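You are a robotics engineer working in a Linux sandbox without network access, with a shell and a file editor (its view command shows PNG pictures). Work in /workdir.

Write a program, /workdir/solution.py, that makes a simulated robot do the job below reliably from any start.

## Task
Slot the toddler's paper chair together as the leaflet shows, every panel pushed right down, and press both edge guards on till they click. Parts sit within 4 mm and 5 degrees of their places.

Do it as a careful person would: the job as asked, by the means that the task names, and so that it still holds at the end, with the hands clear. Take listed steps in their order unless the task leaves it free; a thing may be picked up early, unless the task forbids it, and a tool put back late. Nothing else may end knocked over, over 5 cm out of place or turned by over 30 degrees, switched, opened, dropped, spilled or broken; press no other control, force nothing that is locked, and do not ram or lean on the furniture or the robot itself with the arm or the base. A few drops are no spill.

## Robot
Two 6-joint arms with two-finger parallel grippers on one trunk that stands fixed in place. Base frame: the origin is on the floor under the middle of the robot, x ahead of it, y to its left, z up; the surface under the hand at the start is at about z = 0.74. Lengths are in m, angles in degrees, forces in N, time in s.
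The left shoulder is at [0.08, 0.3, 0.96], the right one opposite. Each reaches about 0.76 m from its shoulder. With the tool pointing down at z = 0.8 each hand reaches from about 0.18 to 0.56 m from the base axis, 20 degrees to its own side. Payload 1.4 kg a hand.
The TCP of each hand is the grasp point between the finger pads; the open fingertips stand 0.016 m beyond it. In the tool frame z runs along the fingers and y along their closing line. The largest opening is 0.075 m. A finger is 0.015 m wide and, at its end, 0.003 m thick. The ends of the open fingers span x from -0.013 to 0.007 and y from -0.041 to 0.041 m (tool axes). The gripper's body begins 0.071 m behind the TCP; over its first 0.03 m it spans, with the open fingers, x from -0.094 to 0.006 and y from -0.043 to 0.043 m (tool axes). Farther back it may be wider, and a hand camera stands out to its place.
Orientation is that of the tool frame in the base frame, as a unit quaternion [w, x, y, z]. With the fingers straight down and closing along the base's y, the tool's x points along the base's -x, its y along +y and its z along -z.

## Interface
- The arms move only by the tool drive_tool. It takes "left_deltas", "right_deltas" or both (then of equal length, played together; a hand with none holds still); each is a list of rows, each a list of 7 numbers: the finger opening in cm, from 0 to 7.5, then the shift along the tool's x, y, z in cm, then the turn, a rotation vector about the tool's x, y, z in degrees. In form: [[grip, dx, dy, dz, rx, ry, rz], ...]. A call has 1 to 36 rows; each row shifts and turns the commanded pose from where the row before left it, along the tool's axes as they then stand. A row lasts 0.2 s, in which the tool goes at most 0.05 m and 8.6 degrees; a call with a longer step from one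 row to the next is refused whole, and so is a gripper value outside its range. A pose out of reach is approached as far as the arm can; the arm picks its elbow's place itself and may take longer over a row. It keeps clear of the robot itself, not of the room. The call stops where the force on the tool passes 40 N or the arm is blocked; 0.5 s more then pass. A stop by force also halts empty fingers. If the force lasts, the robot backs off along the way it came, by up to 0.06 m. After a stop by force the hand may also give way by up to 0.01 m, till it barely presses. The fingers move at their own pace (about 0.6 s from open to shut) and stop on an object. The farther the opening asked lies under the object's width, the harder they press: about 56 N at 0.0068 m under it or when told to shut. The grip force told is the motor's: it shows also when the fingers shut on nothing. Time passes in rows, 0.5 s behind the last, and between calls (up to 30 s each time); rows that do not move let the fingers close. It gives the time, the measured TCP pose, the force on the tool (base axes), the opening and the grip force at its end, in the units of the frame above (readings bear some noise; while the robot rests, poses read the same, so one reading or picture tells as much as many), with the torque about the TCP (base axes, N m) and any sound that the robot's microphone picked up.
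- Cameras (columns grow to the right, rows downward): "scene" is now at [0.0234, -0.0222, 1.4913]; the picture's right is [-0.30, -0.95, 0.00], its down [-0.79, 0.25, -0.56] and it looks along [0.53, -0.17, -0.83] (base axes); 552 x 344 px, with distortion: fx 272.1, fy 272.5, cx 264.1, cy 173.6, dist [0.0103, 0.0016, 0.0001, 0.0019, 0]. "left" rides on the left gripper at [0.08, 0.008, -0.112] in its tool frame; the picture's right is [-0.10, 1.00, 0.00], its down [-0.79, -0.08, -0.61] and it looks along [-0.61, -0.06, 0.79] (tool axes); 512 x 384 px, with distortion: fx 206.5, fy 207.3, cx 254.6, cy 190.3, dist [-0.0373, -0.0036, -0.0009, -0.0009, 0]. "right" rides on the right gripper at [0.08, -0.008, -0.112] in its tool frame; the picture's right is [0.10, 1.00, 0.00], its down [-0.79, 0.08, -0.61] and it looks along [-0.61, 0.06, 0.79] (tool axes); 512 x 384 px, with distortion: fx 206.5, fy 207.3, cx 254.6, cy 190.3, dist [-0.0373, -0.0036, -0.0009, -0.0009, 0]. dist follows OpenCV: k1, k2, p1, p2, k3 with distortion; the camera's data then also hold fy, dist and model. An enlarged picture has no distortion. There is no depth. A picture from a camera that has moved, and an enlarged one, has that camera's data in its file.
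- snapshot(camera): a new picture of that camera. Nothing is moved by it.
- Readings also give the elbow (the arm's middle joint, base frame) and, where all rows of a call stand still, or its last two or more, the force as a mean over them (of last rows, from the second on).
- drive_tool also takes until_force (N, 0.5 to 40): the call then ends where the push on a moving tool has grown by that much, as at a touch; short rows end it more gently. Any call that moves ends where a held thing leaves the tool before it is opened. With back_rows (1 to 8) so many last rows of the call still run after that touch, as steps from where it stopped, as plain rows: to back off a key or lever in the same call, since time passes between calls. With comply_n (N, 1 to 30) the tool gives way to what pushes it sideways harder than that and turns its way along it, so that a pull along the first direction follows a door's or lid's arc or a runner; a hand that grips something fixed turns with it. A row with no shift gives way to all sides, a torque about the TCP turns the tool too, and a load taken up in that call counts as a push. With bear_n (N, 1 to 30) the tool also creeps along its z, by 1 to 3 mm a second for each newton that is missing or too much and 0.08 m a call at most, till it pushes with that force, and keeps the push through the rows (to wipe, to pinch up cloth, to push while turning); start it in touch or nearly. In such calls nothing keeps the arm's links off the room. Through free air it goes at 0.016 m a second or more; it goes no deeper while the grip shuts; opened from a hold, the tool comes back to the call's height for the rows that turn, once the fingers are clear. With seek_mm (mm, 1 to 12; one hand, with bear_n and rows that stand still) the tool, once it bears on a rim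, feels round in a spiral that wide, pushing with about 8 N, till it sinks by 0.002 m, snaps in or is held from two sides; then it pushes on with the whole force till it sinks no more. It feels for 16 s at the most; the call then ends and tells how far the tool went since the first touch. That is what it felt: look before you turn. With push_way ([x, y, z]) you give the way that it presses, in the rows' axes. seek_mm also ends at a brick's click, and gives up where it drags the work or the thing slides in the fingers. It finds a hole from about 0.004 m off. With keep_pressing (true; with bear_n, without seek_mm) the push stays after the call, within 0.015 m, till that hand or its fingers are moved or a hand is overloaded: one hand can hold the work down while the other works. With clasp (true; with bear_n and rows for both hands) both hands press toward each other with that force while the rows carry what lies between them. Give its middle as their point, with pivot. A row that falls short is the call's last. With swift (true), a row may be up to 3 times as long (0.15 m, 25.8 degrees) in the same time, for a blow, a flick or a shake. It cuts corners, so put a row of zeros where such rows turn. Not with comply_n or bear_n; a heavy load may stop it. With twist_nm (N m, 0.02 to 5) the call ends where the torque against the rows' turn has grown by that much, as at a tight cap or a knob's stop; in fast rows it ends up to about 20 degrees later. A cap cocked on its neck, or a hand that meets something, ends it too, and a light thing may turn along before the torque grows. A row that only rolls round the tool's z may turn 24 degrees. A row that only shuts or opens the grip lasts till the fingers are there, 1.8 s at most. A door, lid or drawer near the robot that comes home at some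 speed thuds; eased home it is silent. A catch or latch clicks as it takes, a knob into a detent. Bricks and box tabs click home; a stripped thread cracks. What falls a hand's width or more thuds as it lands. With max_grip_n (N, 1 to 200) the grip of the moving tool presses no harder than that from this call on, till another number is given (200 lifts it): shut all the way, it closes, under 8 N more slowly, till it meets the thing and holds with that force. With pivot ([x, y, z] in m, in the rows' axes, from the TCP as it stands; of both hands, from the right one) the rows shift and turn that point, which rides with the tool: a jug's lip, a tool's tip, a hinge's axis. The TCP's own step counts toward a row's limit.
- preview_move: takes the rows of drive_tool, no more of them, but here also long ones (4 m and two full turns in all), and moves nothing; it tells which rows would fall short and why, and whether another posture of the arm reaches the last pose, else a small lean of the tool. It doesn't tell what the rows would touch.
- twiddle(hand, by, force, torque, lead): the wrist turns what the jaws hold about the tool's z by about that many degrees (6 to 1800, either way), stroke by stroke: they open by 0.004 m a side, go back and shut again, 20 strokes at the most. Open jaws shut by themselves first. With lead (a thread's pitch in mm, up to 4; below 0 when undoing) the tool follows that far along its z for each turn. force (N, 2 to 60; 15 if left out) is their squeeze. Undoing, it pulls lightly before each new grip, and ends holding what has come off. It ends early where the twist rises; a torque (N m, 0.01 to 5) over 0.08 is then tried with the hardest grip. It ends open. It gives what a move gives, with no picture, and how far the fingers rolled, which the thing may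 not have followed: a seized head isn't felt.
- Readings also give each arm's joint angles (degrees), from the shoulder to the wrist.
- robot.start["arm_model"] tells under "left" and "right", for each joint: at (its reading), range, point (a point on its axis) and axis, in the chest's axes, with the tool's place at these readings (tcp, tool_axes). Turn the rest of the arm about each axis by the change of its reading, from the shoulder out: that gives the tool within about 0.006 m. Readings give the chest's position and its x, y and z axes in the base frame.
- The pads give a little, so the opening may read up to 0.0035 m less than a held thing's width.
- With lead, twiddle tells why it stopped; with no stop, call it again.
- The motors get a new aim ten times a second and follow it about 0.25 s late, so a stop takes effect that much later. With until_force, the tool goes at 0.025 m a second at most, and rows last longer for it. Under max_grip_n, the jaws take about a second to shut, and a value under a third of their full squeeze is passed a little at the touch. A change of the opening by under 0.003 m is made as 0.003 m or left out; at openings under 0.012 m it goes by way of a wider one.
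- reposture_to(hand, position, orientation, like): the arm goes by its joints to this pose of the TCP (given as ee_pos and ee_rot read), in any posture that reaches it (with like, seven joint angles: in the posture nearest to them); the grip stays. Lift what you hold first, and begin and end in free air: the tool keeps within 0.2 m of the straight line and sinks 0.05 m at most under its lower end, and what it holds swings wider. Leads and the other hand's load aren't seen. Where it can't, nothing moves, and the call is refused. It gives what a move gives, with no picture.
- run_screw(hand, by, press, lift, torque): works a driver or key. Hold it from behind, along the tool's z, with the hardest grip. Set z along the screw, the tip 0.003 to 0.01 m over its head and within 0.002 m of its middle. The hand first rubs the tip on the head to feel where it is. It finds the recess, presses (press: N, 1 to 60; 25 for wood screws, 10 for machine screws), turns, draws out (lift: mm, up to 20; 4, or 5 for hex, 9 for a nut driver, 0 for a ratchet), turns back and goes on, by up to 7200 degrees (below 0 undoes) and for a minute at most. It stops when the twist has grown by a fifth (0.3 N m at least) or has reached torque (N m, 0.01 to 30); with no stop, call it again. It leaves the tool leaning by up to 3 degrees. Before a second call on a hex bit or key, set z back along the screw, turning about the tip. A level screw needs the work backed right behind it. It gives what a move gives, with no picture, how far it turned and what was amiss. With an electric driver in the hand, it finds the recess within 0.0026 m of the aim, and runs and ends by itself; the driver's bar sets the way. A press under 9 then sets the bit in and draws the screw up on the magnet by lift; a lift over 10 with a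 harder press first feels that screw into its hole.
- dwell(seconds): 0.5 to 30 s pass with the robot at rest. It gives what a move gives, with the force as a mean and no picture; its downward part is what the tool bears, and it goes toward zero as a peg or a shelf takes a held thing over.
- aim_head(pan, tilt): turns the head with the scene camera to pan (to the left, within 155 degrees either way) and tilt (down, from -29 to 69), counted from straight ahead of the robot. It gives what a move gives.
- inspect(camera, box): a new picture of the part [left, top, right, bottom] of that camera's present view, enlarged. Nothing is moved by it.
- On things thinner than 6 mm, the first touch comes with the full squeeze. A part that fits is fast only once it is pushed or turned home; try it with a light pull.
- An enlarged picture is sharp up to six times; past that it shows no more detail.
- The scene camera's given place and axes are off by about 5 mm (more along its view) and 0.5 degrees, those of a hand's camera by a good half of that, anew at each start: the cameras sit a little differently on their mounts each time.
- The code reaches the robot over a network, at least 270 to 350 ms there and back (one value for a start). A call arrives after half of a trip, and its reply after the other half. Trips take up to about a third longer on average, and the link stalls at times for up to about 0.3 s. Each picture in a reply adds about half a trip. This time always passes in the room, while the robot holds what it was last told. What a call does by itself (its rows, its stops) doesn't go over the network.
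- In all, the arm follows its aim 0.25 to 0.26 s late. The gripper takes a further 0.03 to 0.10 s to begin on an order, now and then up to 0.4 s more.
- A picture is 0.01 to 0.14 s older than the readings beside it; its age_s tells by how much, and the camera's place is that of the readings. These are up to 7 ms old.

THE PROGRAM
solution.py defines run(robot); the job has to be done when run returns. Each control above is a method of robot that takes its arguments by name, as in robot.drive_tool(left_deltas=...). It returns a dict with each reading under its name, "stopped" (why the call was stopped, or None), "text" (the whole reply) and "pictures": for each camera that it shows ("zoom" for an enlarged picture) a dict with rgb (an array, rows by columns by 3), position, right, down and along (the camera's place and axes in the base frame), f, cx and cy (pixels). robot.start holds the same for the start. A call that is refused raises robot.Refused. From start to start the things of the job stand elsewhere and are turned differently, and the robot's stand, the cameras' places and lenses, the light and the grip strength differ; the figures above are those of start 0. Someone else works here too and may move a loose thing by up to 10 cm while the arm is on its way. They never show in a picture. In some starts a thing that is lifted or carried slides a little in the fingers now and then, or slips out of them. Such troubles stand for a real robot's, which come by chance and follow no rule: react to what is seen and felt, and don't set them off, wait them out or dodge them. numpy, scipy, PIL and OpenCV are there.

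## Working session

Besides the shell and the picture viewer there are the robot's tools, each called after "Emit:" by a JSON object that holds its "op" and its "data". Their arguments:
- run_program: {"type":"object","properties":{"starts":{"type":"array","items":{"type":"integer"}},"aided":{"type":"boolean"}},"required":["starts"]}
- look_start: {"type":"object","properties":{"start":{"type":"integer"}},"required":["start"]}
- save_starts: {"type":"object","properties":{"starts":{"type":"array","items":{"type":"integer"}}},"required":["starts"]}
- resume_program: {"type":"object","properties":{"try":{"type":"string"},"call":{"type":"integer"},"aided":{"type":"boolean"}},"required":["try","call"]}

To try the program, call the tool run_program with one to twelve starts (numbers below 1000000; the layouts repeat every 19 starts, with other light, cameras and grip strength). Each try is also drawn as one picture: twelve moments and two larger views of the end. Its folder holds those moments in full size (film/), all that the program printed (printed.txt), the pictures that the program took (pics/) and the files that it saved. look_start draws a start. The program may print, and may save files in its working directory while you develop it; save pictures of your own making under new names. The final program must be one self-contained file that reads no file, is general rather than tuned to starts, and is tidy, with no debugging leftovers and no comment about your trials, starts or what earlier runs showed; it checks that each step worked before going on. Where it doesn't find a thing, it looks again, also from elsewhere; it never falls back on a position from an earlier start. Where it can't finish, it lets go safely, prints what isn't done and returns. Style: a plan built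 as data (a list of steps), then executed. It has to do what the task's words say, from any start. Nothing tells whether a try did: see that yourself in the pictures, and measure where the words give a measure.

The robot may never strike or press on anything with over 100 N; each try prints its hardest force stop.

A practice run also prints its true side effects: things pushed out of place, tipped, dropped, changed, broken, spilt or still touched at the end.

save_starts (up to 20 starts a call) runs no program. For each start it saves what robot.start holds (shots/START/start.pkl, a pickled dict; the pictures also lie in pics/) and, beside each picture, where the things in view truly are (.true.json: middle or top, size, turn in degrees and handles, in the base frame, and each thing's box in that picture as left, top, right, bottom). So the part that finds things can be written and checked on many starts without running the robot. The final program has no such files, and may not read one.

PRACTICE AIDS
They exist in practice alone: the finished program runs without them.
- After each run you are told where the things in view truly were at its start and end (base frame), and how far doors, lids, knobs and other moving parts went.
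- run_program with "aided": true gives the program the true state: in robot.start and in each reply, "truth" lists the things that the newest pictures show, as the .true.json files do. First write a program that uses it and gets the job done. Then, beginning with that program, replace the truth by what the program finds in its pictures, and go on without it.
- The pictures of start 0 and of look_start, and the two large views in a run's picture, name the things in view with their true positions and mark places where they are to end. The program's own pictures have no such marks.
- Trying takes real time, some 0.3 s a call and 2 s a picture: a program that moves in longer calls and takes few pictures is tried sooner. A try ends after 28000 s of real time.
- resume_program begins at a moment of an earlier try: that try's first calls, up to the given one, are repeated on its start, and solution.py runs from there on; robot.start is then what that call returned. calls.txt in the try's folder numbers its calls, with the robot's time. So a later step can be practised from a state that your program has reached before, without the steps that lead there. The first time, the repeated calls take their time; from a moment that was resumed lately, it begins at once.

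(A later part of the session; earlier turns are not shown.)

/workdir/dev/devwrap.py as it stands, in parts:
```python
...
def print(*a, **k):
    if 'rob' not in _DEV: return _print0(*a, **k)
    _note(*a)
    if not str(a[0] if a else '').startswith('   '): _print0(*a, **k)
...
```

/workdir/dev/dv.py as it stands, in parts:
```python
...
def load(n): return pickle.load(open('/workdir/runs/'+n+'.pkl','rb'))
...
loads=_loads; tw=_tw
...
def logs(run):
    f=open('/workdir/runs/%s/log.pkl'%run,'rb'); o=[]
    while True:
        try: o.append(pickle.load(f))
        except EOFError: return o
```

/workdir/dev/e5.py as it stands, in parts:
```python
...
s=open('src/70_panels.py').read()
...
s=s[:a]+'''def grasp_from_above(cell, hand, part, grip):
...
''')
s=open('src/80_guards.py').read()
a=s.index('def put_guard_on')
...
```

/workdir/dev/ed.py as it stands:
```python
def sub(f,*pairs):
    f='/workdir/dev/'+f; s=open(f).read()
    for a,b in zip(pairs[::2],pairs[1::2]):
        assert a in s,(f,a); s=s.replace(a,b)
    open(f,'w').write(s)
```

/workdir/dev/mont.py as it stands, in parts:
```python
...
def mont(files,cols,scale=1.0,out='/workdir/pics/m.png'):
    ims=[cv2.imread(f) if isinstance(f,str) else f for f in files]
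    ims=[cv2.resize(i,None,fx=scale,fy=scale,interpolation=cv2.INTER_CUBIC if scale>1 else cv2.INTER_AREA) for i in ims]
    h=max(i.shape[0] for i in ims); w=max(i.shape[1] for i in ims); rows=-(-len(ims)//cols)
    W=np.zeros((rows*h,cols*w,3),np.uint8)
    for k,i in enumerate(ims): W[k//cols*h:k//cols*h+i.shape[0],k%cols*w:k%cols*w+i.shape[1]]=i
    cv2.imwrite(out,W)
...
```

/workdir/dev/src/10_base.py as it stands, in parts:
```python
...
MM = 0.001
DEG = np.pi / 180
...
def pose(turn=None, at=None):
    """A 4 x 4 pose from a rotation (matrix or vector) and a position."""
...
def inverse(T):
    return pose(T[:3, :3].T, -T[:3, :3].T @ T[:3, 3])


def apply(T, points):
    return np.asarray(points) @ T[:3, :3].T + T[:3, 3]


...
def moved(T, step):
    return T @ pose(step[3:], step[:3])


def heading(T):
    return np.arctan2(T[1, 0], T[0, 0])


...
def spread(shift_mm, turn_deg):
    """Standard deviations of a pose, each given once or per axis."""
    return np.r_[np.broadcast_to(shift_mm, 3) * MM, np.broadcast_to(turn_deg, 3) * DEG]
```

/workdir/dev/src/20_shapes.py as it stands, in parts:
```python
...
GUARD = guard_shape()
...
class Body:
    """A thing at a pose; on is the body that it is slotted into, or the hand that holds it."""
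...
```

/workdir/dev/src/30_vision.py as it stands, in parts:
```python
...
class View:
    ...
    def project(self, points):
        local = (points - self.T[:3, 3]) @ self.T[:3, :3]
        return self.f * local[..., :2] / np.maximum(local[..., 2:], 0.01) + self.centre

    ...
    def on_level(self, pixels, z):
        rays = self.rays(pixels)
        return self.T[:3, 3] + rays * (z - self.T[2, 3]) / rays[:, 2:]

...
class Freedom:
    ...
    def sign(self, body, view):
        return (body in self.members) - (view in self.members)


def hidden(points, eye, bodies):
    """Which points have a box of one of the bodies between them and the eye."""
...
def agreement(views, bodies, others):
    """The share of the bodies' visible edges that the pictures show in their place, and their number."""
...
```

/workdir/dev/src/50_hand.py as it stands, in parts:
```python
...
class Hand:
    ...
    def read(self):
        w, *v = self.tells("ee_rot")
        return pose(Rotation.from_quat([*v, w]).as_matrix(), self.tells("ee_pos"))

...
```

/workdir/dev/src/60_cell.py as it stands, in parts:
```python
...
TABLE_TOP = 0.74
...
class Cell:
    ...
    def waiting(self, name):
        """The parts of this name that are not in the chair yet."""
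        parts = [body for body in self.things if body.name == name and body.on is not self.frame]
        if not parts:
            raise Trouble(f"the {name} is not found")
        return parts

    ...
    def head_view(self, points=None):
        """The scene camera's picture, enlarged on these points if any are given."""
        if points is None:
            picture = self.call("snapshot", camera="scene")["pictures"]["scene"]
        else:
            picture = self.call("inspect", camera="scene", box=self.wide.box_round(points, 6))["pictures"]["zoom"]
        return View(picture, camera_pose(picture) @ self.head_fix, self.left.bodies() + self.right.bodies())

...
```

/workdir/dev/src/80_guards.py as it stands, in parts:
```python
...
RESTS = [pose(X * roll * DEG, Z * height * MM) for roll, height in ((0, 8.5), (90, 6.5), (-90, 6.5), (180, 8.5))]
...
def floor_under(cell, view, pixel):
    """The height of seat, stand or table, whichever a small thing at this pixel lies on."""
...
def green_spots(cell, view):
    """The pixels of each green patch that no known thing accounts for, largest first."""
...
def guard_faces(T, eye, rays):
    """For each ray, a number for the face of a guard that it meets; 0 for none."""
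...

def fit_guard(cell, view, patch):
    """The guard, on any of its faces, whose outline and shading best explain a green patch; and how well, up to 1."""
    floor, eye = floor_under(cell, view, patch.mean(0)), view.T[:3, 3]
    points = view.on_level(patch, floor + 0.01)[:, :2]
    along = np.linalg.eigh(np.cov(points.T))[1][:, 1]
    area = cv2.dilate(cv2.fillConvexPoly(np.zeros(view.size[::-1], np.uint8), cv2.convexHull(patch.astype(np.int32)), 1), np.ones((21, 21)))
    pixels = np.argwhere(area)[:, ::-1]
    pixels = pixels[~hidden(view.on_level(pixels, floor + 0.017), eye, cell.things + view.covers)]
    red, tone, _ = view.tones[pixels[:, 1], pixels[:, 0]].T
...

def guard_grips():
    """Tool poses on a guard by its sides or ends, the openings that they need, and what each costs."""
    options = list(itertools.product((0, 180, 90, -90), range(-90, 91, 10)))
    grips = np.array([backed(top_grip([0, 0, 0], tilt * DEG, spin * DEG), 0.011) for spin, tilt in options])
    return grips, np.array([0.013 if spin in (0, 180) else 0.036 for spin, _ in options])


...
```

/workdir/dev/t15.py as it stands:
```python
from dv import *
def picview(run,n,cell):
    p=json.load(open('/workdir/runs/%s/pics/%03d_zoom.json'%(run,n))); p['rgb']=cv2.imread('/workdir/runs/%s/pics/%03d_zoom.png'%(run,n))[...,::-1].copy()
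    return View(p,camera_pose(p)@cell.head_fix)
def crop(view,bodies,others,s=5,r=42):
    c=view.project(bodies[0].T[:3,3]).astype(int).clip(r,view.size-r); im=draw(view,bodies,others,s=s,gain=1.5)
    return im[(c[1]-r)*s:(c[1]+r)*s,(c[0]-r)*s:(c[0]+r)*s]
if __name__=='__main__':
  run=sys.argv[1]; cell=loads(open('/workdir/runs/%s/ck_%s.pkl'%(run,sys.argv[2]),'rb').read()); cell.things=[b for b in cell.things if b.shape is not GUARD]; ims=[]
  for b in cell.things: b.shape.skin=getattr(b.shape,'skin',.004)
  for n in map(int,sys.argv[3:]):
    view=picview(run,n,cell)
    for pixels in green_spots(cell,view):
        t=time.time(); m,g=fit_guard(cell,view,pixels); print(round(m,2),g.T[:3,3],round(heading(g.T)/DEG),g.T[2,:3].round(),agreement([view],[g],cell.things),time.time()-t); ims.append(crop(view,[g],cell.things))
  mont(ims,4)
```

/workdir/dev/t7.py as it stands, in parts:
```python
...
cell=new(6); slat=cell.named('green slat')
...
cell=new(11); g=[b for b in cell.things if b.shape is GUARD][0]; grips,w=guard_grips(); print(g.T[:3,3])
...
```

Emit:
{"op": "run_program", "data": {"starts": [19,21,23,26,28,32,33,35], "aided": true}}

```text
start 19: the program ran to its end; ended at 14 s after 11 calls; force stops 0; side effects: none; picture: runs/013_start19/film.png
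truly, at the start (base frame, m): toddler chair frame middle [0.41, -0.103, 0.912], turned -81.0 degrees; slotted cross bar middle [0.401, 0.132, 0.794], turned -4.0 degrees; slotted cross bar middle [0.398, 0.098, 0.794], turned -4.0 degrees; seat rib middle [0.449, 0.231, 0.784], turned -4.0 degrees; seat rib middle [0.446, 0.197, 0.784], turned -4.0 degrees; seat rib middle [0.443, 0.163, 0.784], turned -4.0 degrees; back slat middle [0.414, 0.302, 0.775], turned -4.0 degrees; back slat middle [0.411, 0.268, 0.775], turned -4.0 degrees; back slat middle [0.417, 0.336, 0.775], turned -4.0 degrees; seat channel middle [0.406, -0.315, 0.775], turned -5.0 degrees; seat channel middle [0.4, -0.387, 0.775], turned -5.0 degrees; seat channel middle [0.393, -0.458, 0.775], turned -5.0 degrees; seat channel middle [0.386, -0.53, 0.775], turned -5.0 degrees; edge guard middle [0.277, 0.244, 0.755], turned 25.0 degrees; edge guard middle [0.278, 0.171, 0.755], turned -66.0 degrees; panel stand middle [0.408, 0.217, 0.752], turned -94.0 degrees
truly, at the end (base frame, m): toddler chair frame middle [0.41, -0.103, 0.912], turned -81.0 degrees; slotted cross bar middle [0.401, 0.132, 0.794], turned -4.0 degrees; slotted cross bar middle [0.398, 0.098, 0.794], turned -4.0 degrees; seat rib middle [0.449, 0.231, 0.784], turned -4.0 degrees; seat rib middle [0.446, 0.197, 0.784], turned -4.0 degrees; seat rib middle [0.443, 0.163, 0.784], turned -4.0 degrees; back slat middle [0.414, 0.302, 0.775], turned -4.0 degrees; back slat middle [0.411, 0.268, 0.775], turned -4.0 degrees; back slat middle [0.417, 0.336, 0.775], turned -4.0 degrees; seat channel middle [0.406, -0.315, 0.775], turned -5.0 degrees; seat channel middle [0.4, -0.387, 0.775], turned -5.0 degrees; seat channel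 middle [0.393, -0.458, 0.775], turned -5.0 degrees; seat channel middle [0.386, -0.53, 0.775], turned -5.0 degrees; edge guard middle [0.277, 0.244, 0.755], turned 25.0 degrees; edge guard middle [0.278, 0.171, 0.755], turned -66.0 degrees; seat board middle [0.396, -0.422, 0.744], turned -95.0 degrees

start 21: the program ran to its end; ended at 13 s after 11 calls; force stops 0; side effects: none; picture: runs/013_start21/film.png
truly, at the start (base frame, m): toddler chair frame middle [0.413, -0.021, 0.912], turned -81.0 degrees; slotted cross bar middle [0.389, 0.244, 0.794], turned -10.0 degrees; slotted cross bar middle [0.384, 0.21, 0.794], turned -10.0 degrees; seat rib middle [0.446, 0.337, 0.784], turned -10.0 degrees; seat rib middle [0.441, 0.304, 0.784], turned -10.0 degrees; seat rib middle [0.435, 0.27, 0.784], turned -10.0 degrees; back slat middle [0.419, 0.411, 0.775], turned -10.0 degrees; back slat middle [0.413, 0.377, 0.775], turned -10.0 degrees; back slat middle [0.425, 0.444, 0.775], turned -10.0 degrees; seat channel middle [0.4, -0.22, 0.775], turned -1.0 degrees; seat channel middle [0.399, -0.292, 0.775], turned -1.0 degrees; seat channel middle [0.398, -0.364, 0.775], turned -1.0 degrees; seat channel middle [0.398, -0.453, 0.775], turned 177.0 degrees; edge guard middle [0.288, 0.361, 0.757], turned -100.0 degrees; edge guard middle [0.271, 0.298, 0.755], turned -99.0 degrees; panel stand middle [0.404, 0.327, 0.752], turned -100.0 degrees
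truly, at the end (base frame, m): toddler chair frame middle [0.413, -0.021, 0.912], turned -81.0 degrees; slotted cross bar middle [0.389, 0.244, 0.794], turned -10.0 degrees; slotted cross bar middle [0.384, 0.21, 0.794], turned -10.0 degrees; seat rib middle [0.446, 0.337, 0.784], turned -10.0 degrees; seat rib middle [0.441, 0.304, 0.784], turned -10.0 degrees; seat rib middle [0.435, 0.27, 0.784], turned -10.0 degrees; back slat middle [0.419, 0.411, 0.775], turned -10.0 degrees; back slat middle [0.413, 0.377, 0.775], turned -10.0 degrees; back slat middle [0.425, 0.444, 0.775], turned -10.0 degrees; seat channel middle [0.4, -0.22, 0.775], turned -1.0 degrees; seat channel middle [0.399, -0.292, 0.775], turned -1.0 degrees; seat channel middle [0.398, -0.364, 0.775], turned -1.0 degrees; seat channel middle [0.398, -0.453, 0.775], turned 177.0 degrees; edge guard middle [0.288, 0.361, 0.757], turned -100.0 degrees; edge guard middle [0.271, 0.298, 0.755], turned -99.0 degrees; orange t-shirt middle [0.521, 0.718, 0.776], its own corners (two of the hem, then the upper outer ends) [[0.525, 0.639, 0.745], [0.517, 0.711, 0.745], [0.619, 0.767, 0.745], [0.444, 0.663, 0.745]], the middle of its top edge [0.543, 0.802, 0.749], 20% lying open

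start 23: the program ran to its end; ended at 14 s after 11 calls; force stops 0; side effects: none; picture: runs/013_start23/film.png
truly, at the start (base frame, m): toddler chair frame middle [0.441, -0.021, 0.912], turned -97.0 degrees; slotted cross bar middle [0.418, 0.231, 0.794], turned 10.0 degrees; slotted cross bar middle [0.424, 0.197, 0.794], turned 10.0 degrees; seat rib middle [0.44, 0.338, 0.784], turned 10.0 degrees; seat rib middle [0.446, 0.304, 0.784], turned 10.0 degrees; seat rib middle [0.452, 0.271, 0.784], turned 10.0 degrees; back slat middle [0.389, 0.398, 0.775], turned 10.0 degrees; back slat middle [0.395, 0.365, 0.775], turned 10.0 degrees; back slat middle [0.383, 0.431, 0.775], turned 10.0 degrees; seat channel middle [0.416, -0.232, 0.775], turned -9.0 degrees; seat channel middle [0.405, -0.303, 0.775], turned -9.0 degrees; seat channel middle [0.343, -0.363, 0.775], turned -8.0 degrees; seat channel middle [0.396, -0.486, 0.771], turned 172.0 degrees; edge guard middle [0.283, 0.306, 0.757], turned -80.0 degrees; edge guard middle [0.28, 0.255, 0.755], turned 122.0 degrees; panel stand middle [0.403, 0.314, 0.752], turned -80.0 degrees
truly, at the end (base frame, m): toddler chair frame middle [0.441, -0.021, 0.912], turned -97.0 degrees; slotted cross bar middle [0.418, 0.231, 0.794], turned 10.0 degrees; slotted cross bar middle [0.424, 0.197, 0.794], turned 10.0 degrees; seat rib middle [0.44, 0.338, 0.784], turned 10.0 degrees; seat rib middle [0.446, 0.304, 0.784], turned 10.0 degrees; seat rib middle [0.452, 0.271, 0.784], turned 10.0 degrees; back slat middle [0.389, 0.398, 0.775], turned 10.0 degrees; back slat middle [0.395, 0.365, 0.775], turned 10.0 degrees; back slat middle [0.383, 0.431, 0.775], turned 10.0 degrees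; seat channel middle [0.416, -0.232, 0.775], turned -9.0 degrees; seat channel middle [0.405, -0.303, 0.775], turned -9.0 degrees; seat channel middle [0.343, -0.363, 0.775], turned -8.0 degrees; seat channel middle [0.396, -0.486, 0.771], turned 172.0 degrees; edge guard middle [0.283, 0.306, 0.757], turned -80.0 degrees; edge guard middle [0.28, 0.255, 0.755], turned 122.0 degrees; seat board middle [0.399, -0.339, 0.744], turned -99.0 degrees

start 26: the program ran to its end; ended at 14 s after 11 calls; force stops 0; side effects: none; picture: runs/013_start26/film.png
truly, at the start (base frame, m): toddler chair frame middle [0.448, -0.05, 0.912], turned -92.0 degrees; slotted cross bar middle [0.44, 0.18, 0.794], turned 0.0 degrees; slotted cross bar middle [0.44, 0.146, 0.794], turned 0.0 degrees; seat rib middle [0.48, 0.282, 0.784], turned 0.0 degrees; seat rib middle [0.48, 0.248, 0.784], turned 0.0 degrees; seat rib middle [0.48, 0.214, 0.784], turned 0.0 degrees; back slat middle [0.44, 0.35, 0.775], turned 0.0 degrees; back slat middle [0.44, 0.316, 0.775], turned 0.0 degrees; back slat middle [0.44, 0.384, 0.775], turned 0.0 degrees; seat channel middle [0.425, -0.264, 0.775], turned 4.0 degrees; seat channel middle [0.43, -0.336, 0.775], turned 4.0 degrees; seat channel middle [0.436, -0.408, 0.775], turned 4.0 degrees; seat channel middle [0.408, -0.526, 0.774], turned -154.0 degrees; edge guard middle [0.32, 0.278, 0.757], turned -90.0 degrees; edge guard middle [0.294, 0.21, 0.755], turned 171.0 degrees; panel stand middle [0.44, 0.265, 0.752], turned -90.0 degrees
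truly, at the end (base frame, m): toddler chair frame middle [0.448, -0.05, 0.912], turned -92.0 degrees; slotted cross bar middle [0.44, 0.18, 0.794], turned 0.0 degrees; slotted cross bar middle [0.44, 0.146, 0.794], turned 0.0 degrees; seat rib middle [0.48, 0.282, 0.784], turned 0.0 degrees; seat rib middle [0.48, 0.248, 0.784], turned 0.0 degrees; seat rib middle [0.48, 0.214, 0.784], turned 0.0 degrees; back slat middle [0.44, 0.35, 0.775], turned 0.0 degrees; back slat middle [0.44, 0.316, 0.775], turned 0.0 degrees; back slat middle [0.44, 0.384, 0.775], turned 0.0 degrees; seat channel middle [0.425, -0.264, 0.775], turned 4.0 degrees; seat channel middle [0.43, -0.336, 0.775], turned 4.0 degrees; seat channel middle [0.436, -0.408, 0.775], turned 4.0 degrees; seat channel middle [0.408, -0.526, 0.774], turned -154.0 degrees; edge guard middle [0.32, 0.278, 0.757], turned -90.0 degrees; edge guard middle [0.294, 0.21, 0.755], turned 171.0 degrees; seat board middle [0.433, -0.372, 0.744], turned -86.0 degrees

start 28: the program ran to its end; ended at 14 s after 11 calls; force stops 0; side effects: none; picture: runs/013_start28/film.png
truly, at the start (base frame, m): toddler chair frame middle [0.566, -0.082, 0.912], turned -89.0 degrees; slotted cross bar middle [0.528, 0.141, 0.794], turned 2.0 degrees; slotted cross bar middle [0.528, 0.107, 0.794], turned 2.0 degrees; seat rib middle [0.565, 0.244, 0.784], turned 2.0 degrees; seat rib middle [0.566, 0.21, 0.784], turned 2.0 degrees; seat rib middle [0.567, 0.176, 0.784], turned 2.0 degrees; back slat middle [0.523, 0.311, 0.775], turned 2.0 degrees; back slat middle [0.524, 0.277, 0.775], turned 2.0 degrees; back slat middle [0.522, 0.345, 0.775], turned 2.0 degrees; seat channel middle [0.569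, -0.341, 0.775], turned -9.0 degrees; seat channel middle [0.558, -0.412, 0.775], turned -9.0 degrees; seat channel middle [0.547, -0.483, 0.775], turned -9.0 degrees; seat channel middle [0.536, -0.554, 0.775], turned -9.0 degrees; edge guard middle [0.405, 0.235, 0.757], turned -88.0 degrees; edge guard middle [0.394, 0.184, 0.755], turned -128.0 degrees; panel stand middle [0.525, 0.226, 0.752], turned -88.0 degrees
truly, at the end (base frame, m): toddler chair frame middle [0.566, -0.082, 0.912], turned -89.0 degrees; slotted cross bar middle [0.528, 0.141, 0.794], turned 2.0 degrees; slotted cross bar middle [0.528, 0.107, 0.794], turned 2.0 degrees; seat rib middle [0.565, 0.244, 0.784], turned 2.0 degrees; seat rib middle [0.566, 0.21, 0.784], turned 2.0 degrees; seat rib middle [0.567, 0.176, 0.784], turned 2.0 degrees; back slat middle [0.523, 0.311, 0.775], turned 2.0 degrees; back slat middle [0.524, 0.277, 0.775], turned 2.0 degrees; back slat middle [0.522, 0.345, 0.775], turned 2.0 degrees; seat channel middle [0.569, -0.341, 0.775], turned -9.0 degrees; seat channel middle [0.558, -0.412, 0.775], turned -9.0 degrees; seat channel middle [0.547, -0.483, 0.775], turned -9.0 degrees; seat channel middle [0.536, -0.554, 0.775], turned -9.0 degrees; edge guard middle [0.405, 0.235, 0.757], turned -88.0 degrees; edge guard middle [0.394, 0.184, 0.755], turned -128.0 degrees

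start 32: the program ran to its end; ended at 13 s after 11 calls; force stops 0; side effects: none; picture: runs/013_start32/film.png
truly, at the start (base frame, m): toddler chair frame middle [0.48, 0.081, 0.912], turned -99.0 degrees; slotted cross bar middle [0.501, 0.329, 0.794], turned -6.0 degrees; slotted cross bar middle [0.497, 0.295, 0.794], turned -6.0 degrees; seat rib middle [0.551, 0.426, 0.784], turned -6.0 degrees; seat rib middle [0.548, 0.392, 0.784], turned -6.0 degrees; seat rib middle [0.544, 0.359, 0.784], turned -6.0 degrees; back slat middle [0.519, 0.498, 0.775], turned -6.0 degrees; back slat middle [0.515, 0.464, 0.775], turned -6.0 degrees; back slat middle [0.523, 0.532, 0.775], turned -6.0 degrees; seat channel middle [0.504, -0.143, 0.775], turned -6.0 degrees; seat channel middle [0.496, -0.215, 0.775], turned -6.0 degrees; seat channel middle [0.489, -0.286, 0.775], turned -6.0 degrees; seat channel middle [0.452, -0.359, 0.775], turned -8.0 degrees; edge guard middle [0.392, 0.44, 0.757], turned -96.0 degrees; edge guard middle [0.361, 0.391, 0.755], turned 119.0 degrees; seat board middle [0.492, -0.25, 0.744], turned -96.0 degrees
truly, at the end (base frame, m): toddler chair frame middle [0.48, 0.081, 0.912], turned -99.0 degrees; slotted cross bar middle [0.501, 0.329, 0.794], turned -6.0 degrees; slotted cross bar middle [0.497, 0.295, 0.794], turned -6.0 degrees; seat rib middle [0.551, 0.426, 0.784], turned -6.0 degrees; seat rib middle [0.548, 0.392, 0.784], turned -6.0 degrees; seat rib middle [0.544, 0.359, 0.784], turned -6.0 degrees; back slat middle [0.519, 0.498, 0.775], turned -6.0 degrees; back slat middle [0.515, 0.464, 0.775], turned -6.0 degrees; back slat middle [0.523, 0.532, 0.775], turned -6.0 degrees;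 seat channel middle [0.504, -0.143, 0.775], turned -6.0 degrees; seat channel middle [0.496, -0.215, 0.775], turned -6.0 degrees; seat channel middle [0.489, -0.286, 0.775], turned -6.0 degrees; seat channel middle [0.452, -0.359, 0.775], turned -8.0 degrees; edge guard middle [0.392, 0.44, 0.757], turned -96.0 degrees; edge guard middle [0.361, 0.391, 0.755], turned 119.0 degrees

start 33: the program ran to its end; ended at 14 s after 11 calls; force stops 0; side effects: none; picture: runs/013_start33/film.png
truly, at the start (base frame, m): toddler chair frame middle [0.496, 0.012, 0.912], turned -91.0 degrees; slotted cross bar middle [0.485, 0.243, 0.794], turned -9.0 degrees; slotted cross bar middle [0.48, 0.21, 0.794], turned -9.0 degrees; seat rib middle [0.54, 0.338, 0.784], turned -9.0 degrees; seat rib middle [0.535, 0.304, 0.784], turned -9.0 degrees; seat rib middle [0.53, 0.271, 0.784], turned -9.0 degrees; back slat middle [0.511, 0.411, 0.775], turned -9.0 degrees; back slat middle [0.506, 0.378, 0.775], turned -9.0 degrees; back slat middle [0.517, 0.445, 0.775], turned -9.0 degrees; seat channel middle [0.531, -0.22, 0.771], turned 175.0 degrees; seat channel middle [0.497, -0.322, 0.775], turned 0.0 degrees; seat channel middle [0.497, -0.394, 0.775], turned 0.0 degrees; seat channel middle [0.497, -0.466, 0.775], turned 0.0 degrees; edge guard middle [0.359, 0.363, 0.755], turned 88.0 degrees; edge guard middle [0.357, 0.308, 0.755], turned 80.0 degrees; seat board middle [0.497, -0.358, 0.744], turned -90.0 degrees
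truly, at the end (base frame, m): toddler chair frame middle [0.496, 0.012, 0.912], turned -91.0 degrees; slotted cross bar middle [0.485, 0.243, 0.794], turned -9.0 degrees; slotted cross bar middle [0.48, 0.21, 0.794], turned -9.0 degrees; seat rib middle [0.54, 0.338, 0.784], turned -9.0 degrees; seat rib middle [0.535, 0.304, 0.784], turned -9.0 degrees; seat rib middle [0.53, 0.271, 0.784], turned -9.0 degrees; back slat middle [0.511, 0.411, 0.775], turned -9.0 degrees; back slat middle [0.506, 0.378, 0.775], turned -9.0 degrees; back slat middle [0.517, 0.445, 0.775], turned -9.0 degrees; seat channel middle [0.531, -0.22, 0.771], turned 175.0 degrees; seat channel middle [0.497, -0.322, 0.775], turned 0.0 degrees; seat channel middle [0.497, -0.394, 0.775], turned 0.0 degrees; seat channel middle [0.497, -0.466, 0.775], turned 0.0 degrees; edge guard middle [0.359, 0.363, 0.755], turned 88.0 degrees; edge guard middle [0.357, 0.308, 0.755], turned 80.0 degrees

start 35: the program ran to its end; ended at 14 s after 11 calls; force stops 0; side effects: none; picture: runs/013_start35/film.png
truly, at the start (base frame, m): toddler chair frame middle [0.493, 0.143, 0.912], turned -89.0 degrees; slotted cross bar middle [0.514, 0.347, 0.794], turned -1.0 degrees; slotted cross bar middle [0.513, 0.313, 0.794], turned -1.0 degrees; seat rib middle [0.556, 0.448, 0.784], turned -1.0 degrees; seat rib middle [0.555, 0.414, 0.784], turned -1.0 degrees; seat rib middle [0.554, 0.38, 0.784], turned -1.0 degrees; back slat middle [0.517, 0.517, 0.775], turned -1.0 degrees; back slat middle [0.517, 0.483, 0.775], turned -1.0 degrees; back slat middle [0.518, 0.551, 0.775], turned -1.0 degrees; seat channel middle [0.474, -0.103, 0.771], turned -173.0 degrees; seat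 channel middle [0.499, -0.223, 0.775], turned 1.0 degrees; seat channel middle [0.501, -0.295, 0.775], turned 1.0 degrees; seat channel middle [0.502, -0.367, 0.775], turned 1.0 degrees; edge guard middle [0.416, 0.433, 0.755], turned 71.0 degrees; edge guard middle [0.368, 0.394, 0.755], turned -176.0 degrees; seat board middle [0.5, -0.259, 0.744], turned -89.0 degrees
truly, at the end (base frame, m): toddler chair frame middle [0.493, 0.143, 0.912], turned -89.0 degrees; slotted cross bar middle [0.514, 0.347, 0.794], turned -1.0 degrees; slotted cross bar middle [0.513, 0.313, 0.794], turned -1.0 degrees; seat rib middle [0.556, 0.448, 0.784], turned -1.0 degrees; seat rib middle [0.555, 0.414, 0.784], turned -1.0 degrees; seat rib middle [0.554, 0.38, 0.784], turned -1.0 degrees; back slat middle [0.517, 0.517, 0.775], turned -1.0 degrees; back slat middle [0.517, 0.483, 0.775], turned -1.0 degrees; back slat middle [0.518, 0.551, 0.775], turned -1.0 degrees; seat channel middle [0.474, -0.103, 0.771], turned -173.0 degrees; seat channel middle [0.499, -0.223, 0.775], turned 1.0 degrees; seat channel middle [0.501, -0.295, 0.775], turned 1.0 degrees; seat channel middle [0.502, -0.367, 0.775], turned 1.0 degrees; edge guard middle [0.416, 0.433, 0.755], turned 71.0 degrees; edge guard middle [0.368, 0.394, 0.755], turned -176.0 degrees; panel stand middle [0.516, 0.432, 0.752], turned -91.0 degrees
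```

```bash
cd /workdir/dev; cat > t17.py <<'E'
from t15 import *
ims=[]
for d in sorted(glob.glob('/workdir/runs/013_*')):
    run=os.path.basename(d); cell=loads(open(d+'/ck_begin.pkl','rb').read()); T=pickle.load(open(d+'/truth.pkl','rb'))
    if not T: T=[t for l in logs(run) for t in (l[3].get('truth') or []) if 'guard' in t['name']]
    n=int(sorted(glob.glob(d+'/pics/*zoom.png'))[-1].split('/')[-1][:3]); view=picview(run,n,cell); print(run,n,round(view.f))
    for pixels in green_spots(cell,view):
        m,g=fit_guard(cell,view,pixels); t=min(T,key=lambda t:np.linalg.norm(t['centre']-g.T[:3,3]))
        slot=-g.T[:3,2]; sd=np.arctan2(slot[1],slot[0])/DEG
        print('  ',round(m,2),((g.T[:3,3]-t['centre'])*1e3).round(),'dyaw',round((heading(g.T)/DEG-t['yaw'])%180-90),'tilt',t['tilt'],g.T[2,:3].round(),'slot-yaw',round((sd-t['yaw']+90)%360-90) if t['tilt'] else '',np.round(agreement([view],[g],cell.things),2)); ims.append(crop(view,[g],cell.things,s=4,r=45))
mont(ims,4)
E
python3 t17.py
```

```text
013_start19 12 1481
   fits [0.75 0.91 0.91 0.62]
   0.91 [ 1. -1.  0.] dyaw 17 tilt 90 [0. 1. 0.] slot-yaw 197 [ 0.67 60.  ]
   fits [0.77 0.9  0.89 0.61]
   0.9 [ 0. -1.  0.] dyaw -8 tilt 90 [0. 1. 0.] slot-yaw -8 [ 0.8 65. ]
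013_start21 12 1355
   fits [0.87 0.73 0.76 0.71]
   0.87 [-6.  0.  0.] dyaw 0 tilt 0 [0. 0. 1.] slot-yaw  [ 0.87 54.  ]
   fits [0.56 0.56 0.55 0.34]
   0.56 [-21.   7.   0.] dyaw -8 tilt 90 [0. 1. 0.] slot-yaw -8 [ 0.39 57.  ]
013_start23 12 1575
   fits [0.72 0.92 0.92 0.54]
   0.92 [-6.  6.  0.] dyaw 9 tilt 90 [ 0. -1.  0.] slot-yaw 9 [ 0.8 55. ]
   fits [0.89 0.71 0.73 0.68]
   0.89 [-6.  6.  0.] dyaw -1 tilt 0 [0. 0. 1.] slot-yaw  [ 0.91 54.  ]
013_start26 12 1287
   fits [0.7  0.89 0.86 0.57]
   0.89 [4. 1. 0.] dyaw 68 tilt 90 [0. 1. 0.] slot-yaw 68 [ 0.72 69.  ]
   fits [0.87 0.74 0.75 0.67]
   0.87 [4. 1. 0.] dyaw 0 tilt 0 [0. 0. 1.] slot-yaw  [ 0.87 54.  ]
013_start28 12 1760
   fits [0.74 0.92 0.89 0.62]
   0.92 [-17.  -3.   0.] dyaw -20 tilt 90 [0. 1. 0.] slot-yaw -20 [ 0.68 59.  ]
   fits [0.85 0.68 0.69 0.63]
   0.85 [-18.  -3.   0.] dyaw 0 tilt 0 [0. 0. 1.] slot-yaw  [ 0.91 55.  ]
013_start32 12 1571
   fits [0.87 0.76 0.77 0.72]
   0.87 [ 3. -5.  0.] dyaw 0 tilt 0 [0. 0. 1.] slot-yaw  [ 0.87 54.  ]
   fits [0.76 0.87 0.95 0.58]
   0.95 [ 4. -4.  0.] dyaw 38 tilt 90 [ 0. -1.  0.] slot-yaw 218 [ 0.81 54.  ]
013_start33 12 1734
   fits [0.76 0.91 0.92 0.64]
   0.92 [-1. -2.  0.] dyaw -41 tilt 90 [ 0. -1.  0.] slot-yaw -41 [ 0.98 44.  ]
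   fits [0.71 0.88 0.87 0.57]
   0.88 [-1. -2.  0.] dyaw -3 tilt 90 [0. 1. 0.] slot-yaw 177 [ 0.61 70.  ]
013_start35 12 1618
   fits [0.73 0.9  0.89 0.59]
   0.9 [-2. -3.  0.] dyaw -80 tilt 90 [0. 1. 0.] slot-yaw 100 [ 0.61 70.  ]
   fits [0.72 0.9  0.9  0.6 ]
   0.9 [-2. -4.  0.] dyaw 19 tilt 90 [0. 1. 0.] slot-yaw 199 [ 0.66 70.  ]
```

View /workdir/pics/m.png

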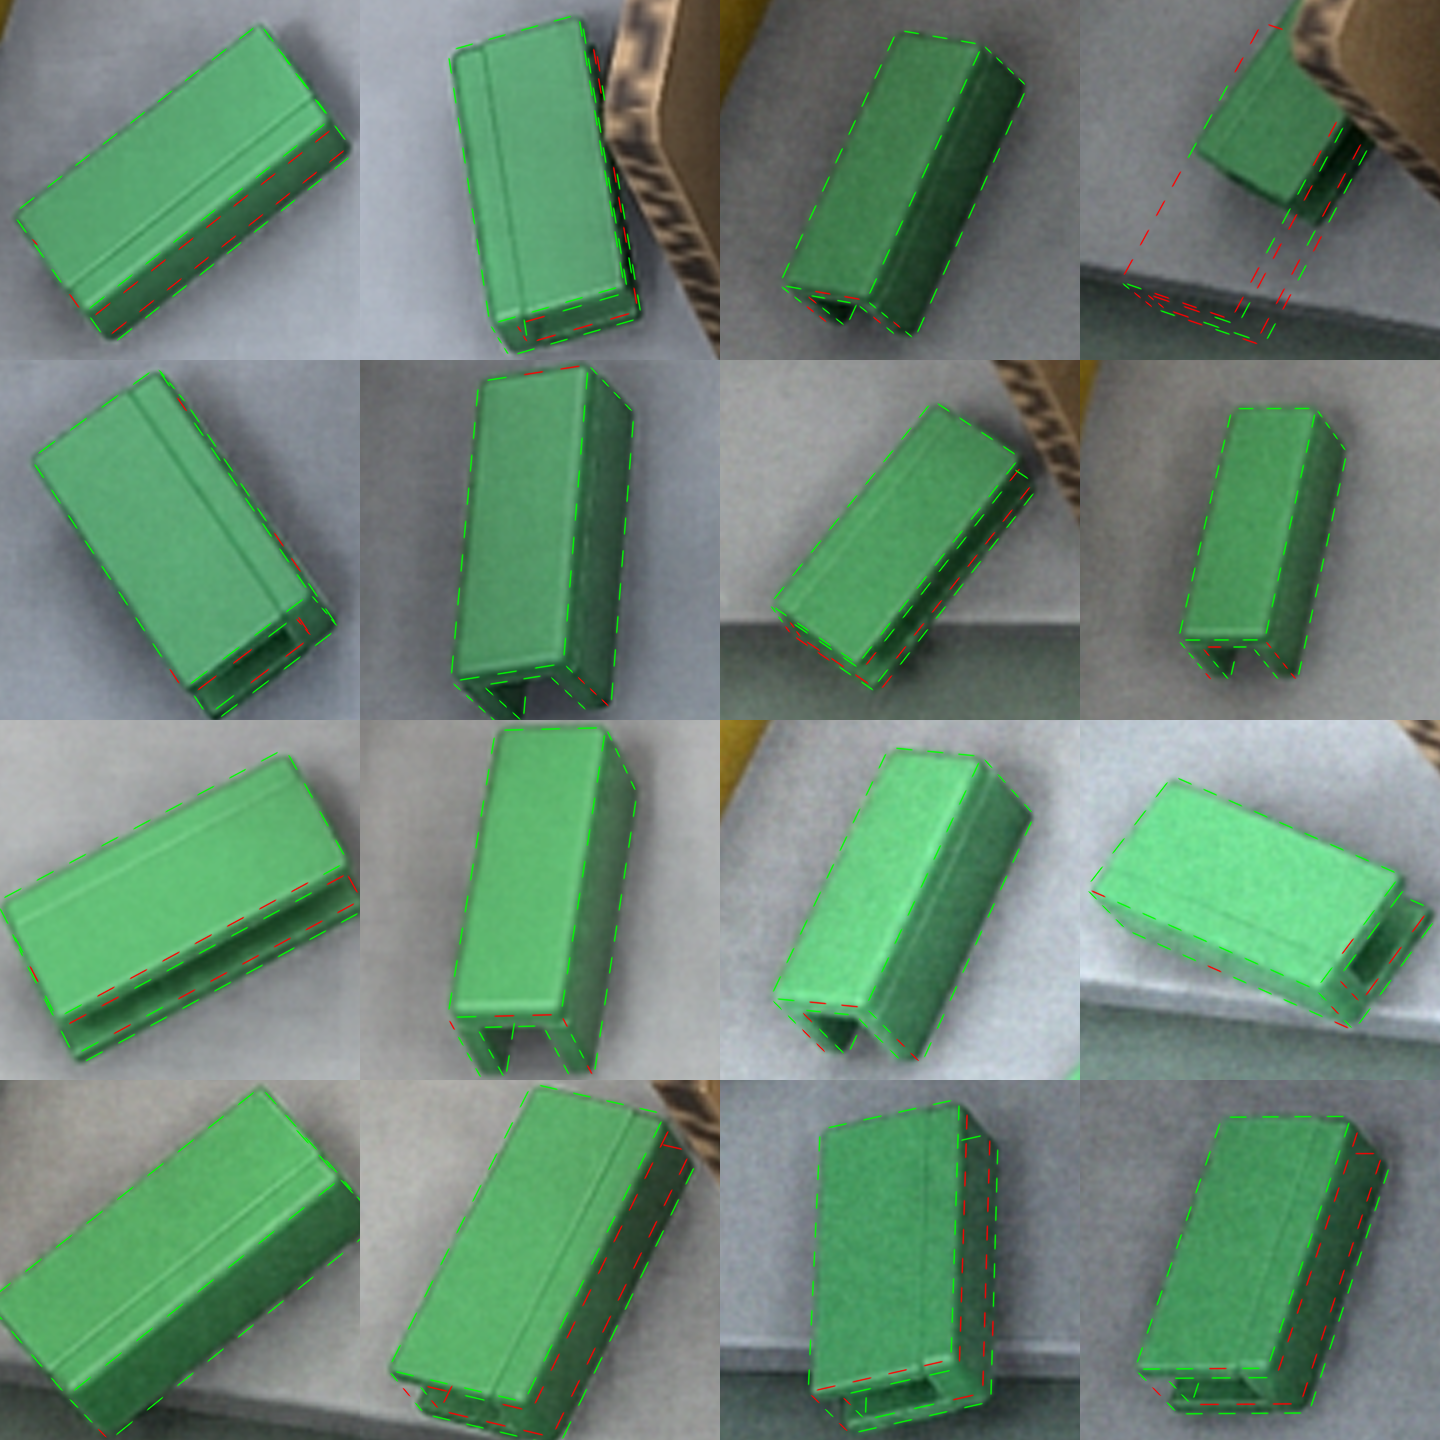

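```bash
cd /workdir/dev; cat > t18.py <<'E'
from t15 import *
def prof(view,T,pts):
    P=apply(T,(np.array(pts)[:,None]+np.linspace(-14,14,29)[:,None]*X)*MM)
    return cv2.remap(view.tones[...,1],view.project(P).astype('f4'),None,cv2.INTER_LINEAR).mean(1)
todo=[('011_start24','13',372),('011_start24','13',370)]+[(os.path.basename(d),'begin',n) for d in sorted(glob.glob('/workdir/runs/013_*')) for n in (12,)]
for run,ck,n in todo:
    cell=loads(open('/workdir/runs/%s/ck_%s.pkl'%(run,ck),'rb').read()); cell.things=[b for b in cell.things if b.shape is not GUARD]; view=picview(run,n,cell)
    for pixels in green_spots(cell,view):
        _p=print; globals()['print']=lambda *a:None
        import dv; dv.print=print
        m,g=fit_guard(cell,view,pixels); print=_p
        if abs(g.T[2,1])<.5: continue
        up=np.sign(g.T[2,1]); zs=np.arange(-8,8.1,.25)
        p=prof(view,g.T,[(0,6.3*up,z) for z in zs]); d=p[3:-3]*2-p[6:]-p[:-6]; z=zs[3:-3]
        pk=[abs(d[abs(z-s*5.3)<.9]).max() for s in (1,-1)]
        face=np.sign(apply(inverse(g.T),view.T[:3,3])[2]); q=prof(view,g.T,[(0,y*up,8.3*face) for y in (5,3,1.5,0,-1.5,-3,-5)])
        print(run,n,'seam back/open',np.round(pk,3),z[abs(d[6:-6]).argmax()+6],'facing','slot' if face<0 else 'back',q.round(2))
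E
python3 t18.py
```

```text
011_start24 372 seam back/open [0.016 0.005] 5.25 facing slot [4.52 4.25 4.22 4.24 4.33 4.38 4.45]
011_start24 370 seam back/open [0.013 0.025] -5.75 facing slot [4.59 4.34 4.27 4.27 4.32 4.4  4.56]
013_start19 12 seam back/open [0.001 0.062] -4.75 facing slot [4.53 4.39 4.35 4.32 4.28 4.23 4.23]
013_start19 12 seam back/open [0.034 0.007] 4.0 facing slot [4.31 4.13 4.01 3.92 3.86 3.83 3.84]
013_start21 12 seam back/open [0.012 0.008] 5.75 facing slot [4.15 3.98 3.91 3.91 3.94 3.96 3.99]
013_start23 12 seam back/open [0.103 0.004] 4.5 facing back [4.51 4.49 4.48 4.47 4.45 4.44 4.43]
013_start26 12 seam back/open [0.021 0.004] 5.0 facing slot [4.31 4.   3.89 3.89 3.97 4.06 4.1 ]
013_start28 12 seam back/open [0.031 0.001] 4.5 facing slot [4.65 4.28 4.12 4.18 4.34 4.48 4.42]
013_start32 12 seam back/open [0.035 0.006] 4.5 facing back [4.96 4.9  4.87 4.85 4.83 4.81 4.78]
013_start33 12 seam back/open [0.042 0.002] 3.5 facing back [4.49 4.37 4.34 4.33 4.31 4.28 4.21]
013_start33 12 seam back/open [0.004 0.055] -4.75 facing slot [4.39 4.19 4.15 4.12 4.1  4.07 4.03]
013_start35 12 seam back/open [0.003 0.038] -4.75 facing slot [4.41 4.23 4.2  4.18 4.17 4.15 4.11]
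013_start35 12 seam back/open [0.006 0.03 ] -4.5 facing slot [4.34 4.21 4.18 4.14 4.11 4.06 4.03]
```

```bash
cd /workdir/dev; python3 - <<'E'
from ed import sub
s=open('src/80_guards.py').read()
a=s.index('def fit_guard'); b=s.index('def guard_grips')
s=s[:a]+'''def seam_lead(view, T):
    """For a guard on its side: how much plainer a seam shows next to its closed edge than next to its open one."""
    across = np.outer((1, -1), np.arange(3.25, 6.1, 0.25))[..., None, None] * Z
    points = apply(T, (across + np.linspace(-14, 14, 29)[:, None] * X + Y * 6.3 * T[2, 1]) * MM)
    tones = cv2.remap(view.tones[..., 1], view.project(points).reshape(-1, 29, 2).astype(np.float32), None, cv2.INTER_LINEAR)
    tones = tones.mean(1).reshape(2, -1)
    closed, opened = abs(2 * tones[:, 3:-3] - tones[:, 6:] - tones[:, :-6]).max(1)
    return np.clip(closed - opened, -0.03, 0.03) * abs(T[2, 1])


def fit_guard(cell, view, spot):
    """The pose of a guard, on any of its faces at about a spot, that best explains the picture; and how well, up to 1."""
    outline = view.project(apply(spot, np.array(list(itertools.product((-25, 25), (-14, 14), (0, 19)))) * MM))
    pixels = np.argwhere(cv2.fillConvexPoly(np.zeros(view.size[::-1]), cv2.convexHull(outline.astype(np.int32)), 1))[:, ::-1]
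    pixels, eye = pixels[::len(pixels) // 4000 + 1], view.T[:3, 3]
    others = [body for body in cell.things + view.covers if body.on or body.shape is not GUARD]
    pixels = pixels[~hidden(view.on_level(pixels, spot[2, 3] + 0.017), eye, others)]
    red, tone, _ = view.tones[pixels[:, 1], pixels[:, 0]].T
    green, rays = np.clip((tone - red - 0.2) / 0.15, 0, 1), view.rays(pixels)

    def merit(T):
        faces = guard_faces(T, eye, rays)
        means = np.bincount(faces, green * tone, 7) / (np.bincount(faces, green, 7) + 1e-6)
        means[4:] = means[4:].clip(None, means[1:4].max() - 0.4)
        alike = np.exp(-((tone - means[faces]) / 0.3) ** 2)
        return (green * (faces > 0) * alike).sum() / (np.maximum(green, faces > 0).sum() + 1e-6)

    fits = []
    for rest, swing in itertools.product(RESTS, (-15, 15)):
        T = spot @ pose(Z * swing * DEG)
        best = merit(T @ rest)
        for size in (3, 3, 3, 1.5, 1.5, 1.5, 0.7, 0.7, 0.3):
            for step in np.vstack([np.diag(spread(size, 3 * size))[[0, 1, 5]] * sign for sign in (1, -1)]):
                value = merit(moved(T, step) @ rest)
                if value > best:
                    best, T = value, moved(T, step)
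        fits.append((best + 1.5 * seam_lead(view, T @ rest), T @ rest))
    print("   fits", np.round([max(a[0], b[0]) for a, b in zip(fits[::2], fits[1::2])], 2))
    return max(fits, key=lambda fit: fit[0])


def spot_of(cell, view, patch):
    """The place and direction of a small long patch, on what it lies on."""
    floor = floor_under(cell, view, patch.mean(0))
    points = view.on_level(patch, floor + 0.01)[:, :2]
    along = np.linalg.eigh(np.cov(points.T))[1][:, 1]
    return pose(Z * np.arctan2(along[1], along[0]), [*points.mean(0), floor])


def find_guards(cell):
    """Finds the guards that lie loose, first at the stand's front, then farther round."""
    cell.things = [b for b in cell.things if b.on or b.shape is not GUARD]
    for body, x, half in ((cell.stand, -0.1, 0.13), (cell.frame, 0, 0.25), (cell.stand, 0, 0.28)):
        square = apply(body.T, list(itertools.product((x - half, x + half), (-half, half), [0])))
        view = cell.head_view(square)
        for patch in green_spots(cell, view)[:4]:
            close = cell.head_view(view.on_level(patch, TABLE_TOP))
            for spot in [spot_of(cell, close, patch) for patch in green_spots(cell, close)[:2]]:
                merit, T = fit_guard(cell, close, spot)
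                print("   guard", round(merit, 2), T[:3, 3].round(3), round(heading(T) / DEG), T[2, :3].round(1))
                if merit > 0.65:
                    cell.things.append(Body("guard", GUARD, T, "green"))
            if sum(b.shape is GUARD for b in cell.things) >= 2:
                return cell.waiting("guard")
    return cell.waiting("guard")


'''+s[b:]
open('src/80_guards.py','w').write(s)
sub('t17.py','m,g=fit_guard(cell,view,pixels);','m,g=fit_guard(cell,view,spot_of(cell,view,pixels)); g=Body("guard",GUARD,g,"green");')
sub('t15.py','m,g=fit_guard(cell,view,pixels);','m,g=fit_guard(cell,view,spot_of(cell,view,pixels)); g=Body("guard",GUARD,g,"green");')
E
python3 t15.py 011_start24 13 370 372 | grep fits; python3 t17.py | grep -v "^013" | cut -c1-100 | paste - - | awk '{print $2,$3,$4,$5,$6,$(NF-3),$(NF-2),$(NF-1),$NF}'
```

```text
   fits [0.71 0.88 0.86 0.48]
   fits [0.86 0.73 0.81 0.51]
   fits [0.7  0.91 0.85 0.46]
   fits [0.88 0.74 0.84 0.52]
[0.75 0.87 0.96 0.49] 0.96 [ 0.93 44. ]
[0.77 0.95 0.87 0.48] 0.95 [ 0.69 68. ]
[0.86 0.76 0.76 0.57] 0.86 [ 0.87 54. ]
[0.66 0.63 0.54 0.24] 0.66 [ 0.46 35. ]
[0.72 0.87 0.96 0.42] 0.96 [ 0.8 55. ]
[0.88 0.77 0.69 0.53] 0.88 [ 0.93 54. ]
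[0.7 0.89 0.84 0.45] 0.89 [ 0.71 69. ]
[0.87 0.79 0.7 0.53] 0.87 [ 0.89 54. ]
[0.75 0.94 0.85 0.49] 0.94 [ 0.68 59. ]
[0.85 0.74 0.65 0.48] 0.85 [ 0.95 55. ]
[0.86 0.72 0.81 0.59] 0.86 [ 0.87 54. ]
[0.76 0.83 0.97 0.49] 0.97 [ 0.81 54. ]
[0.76 0.88 0.96 0.51] 0.96 [ 0.98 44. ]
[0.72 0.83 0.93 0.46] 0.93 [ 0.8 54. ]
[0.73 0.84 0.95 0.48] 0.95 [ 0.85 54. ]
[0.73 0.85 0.95 0.49] 0.95 [ 0.85 54. ]
```

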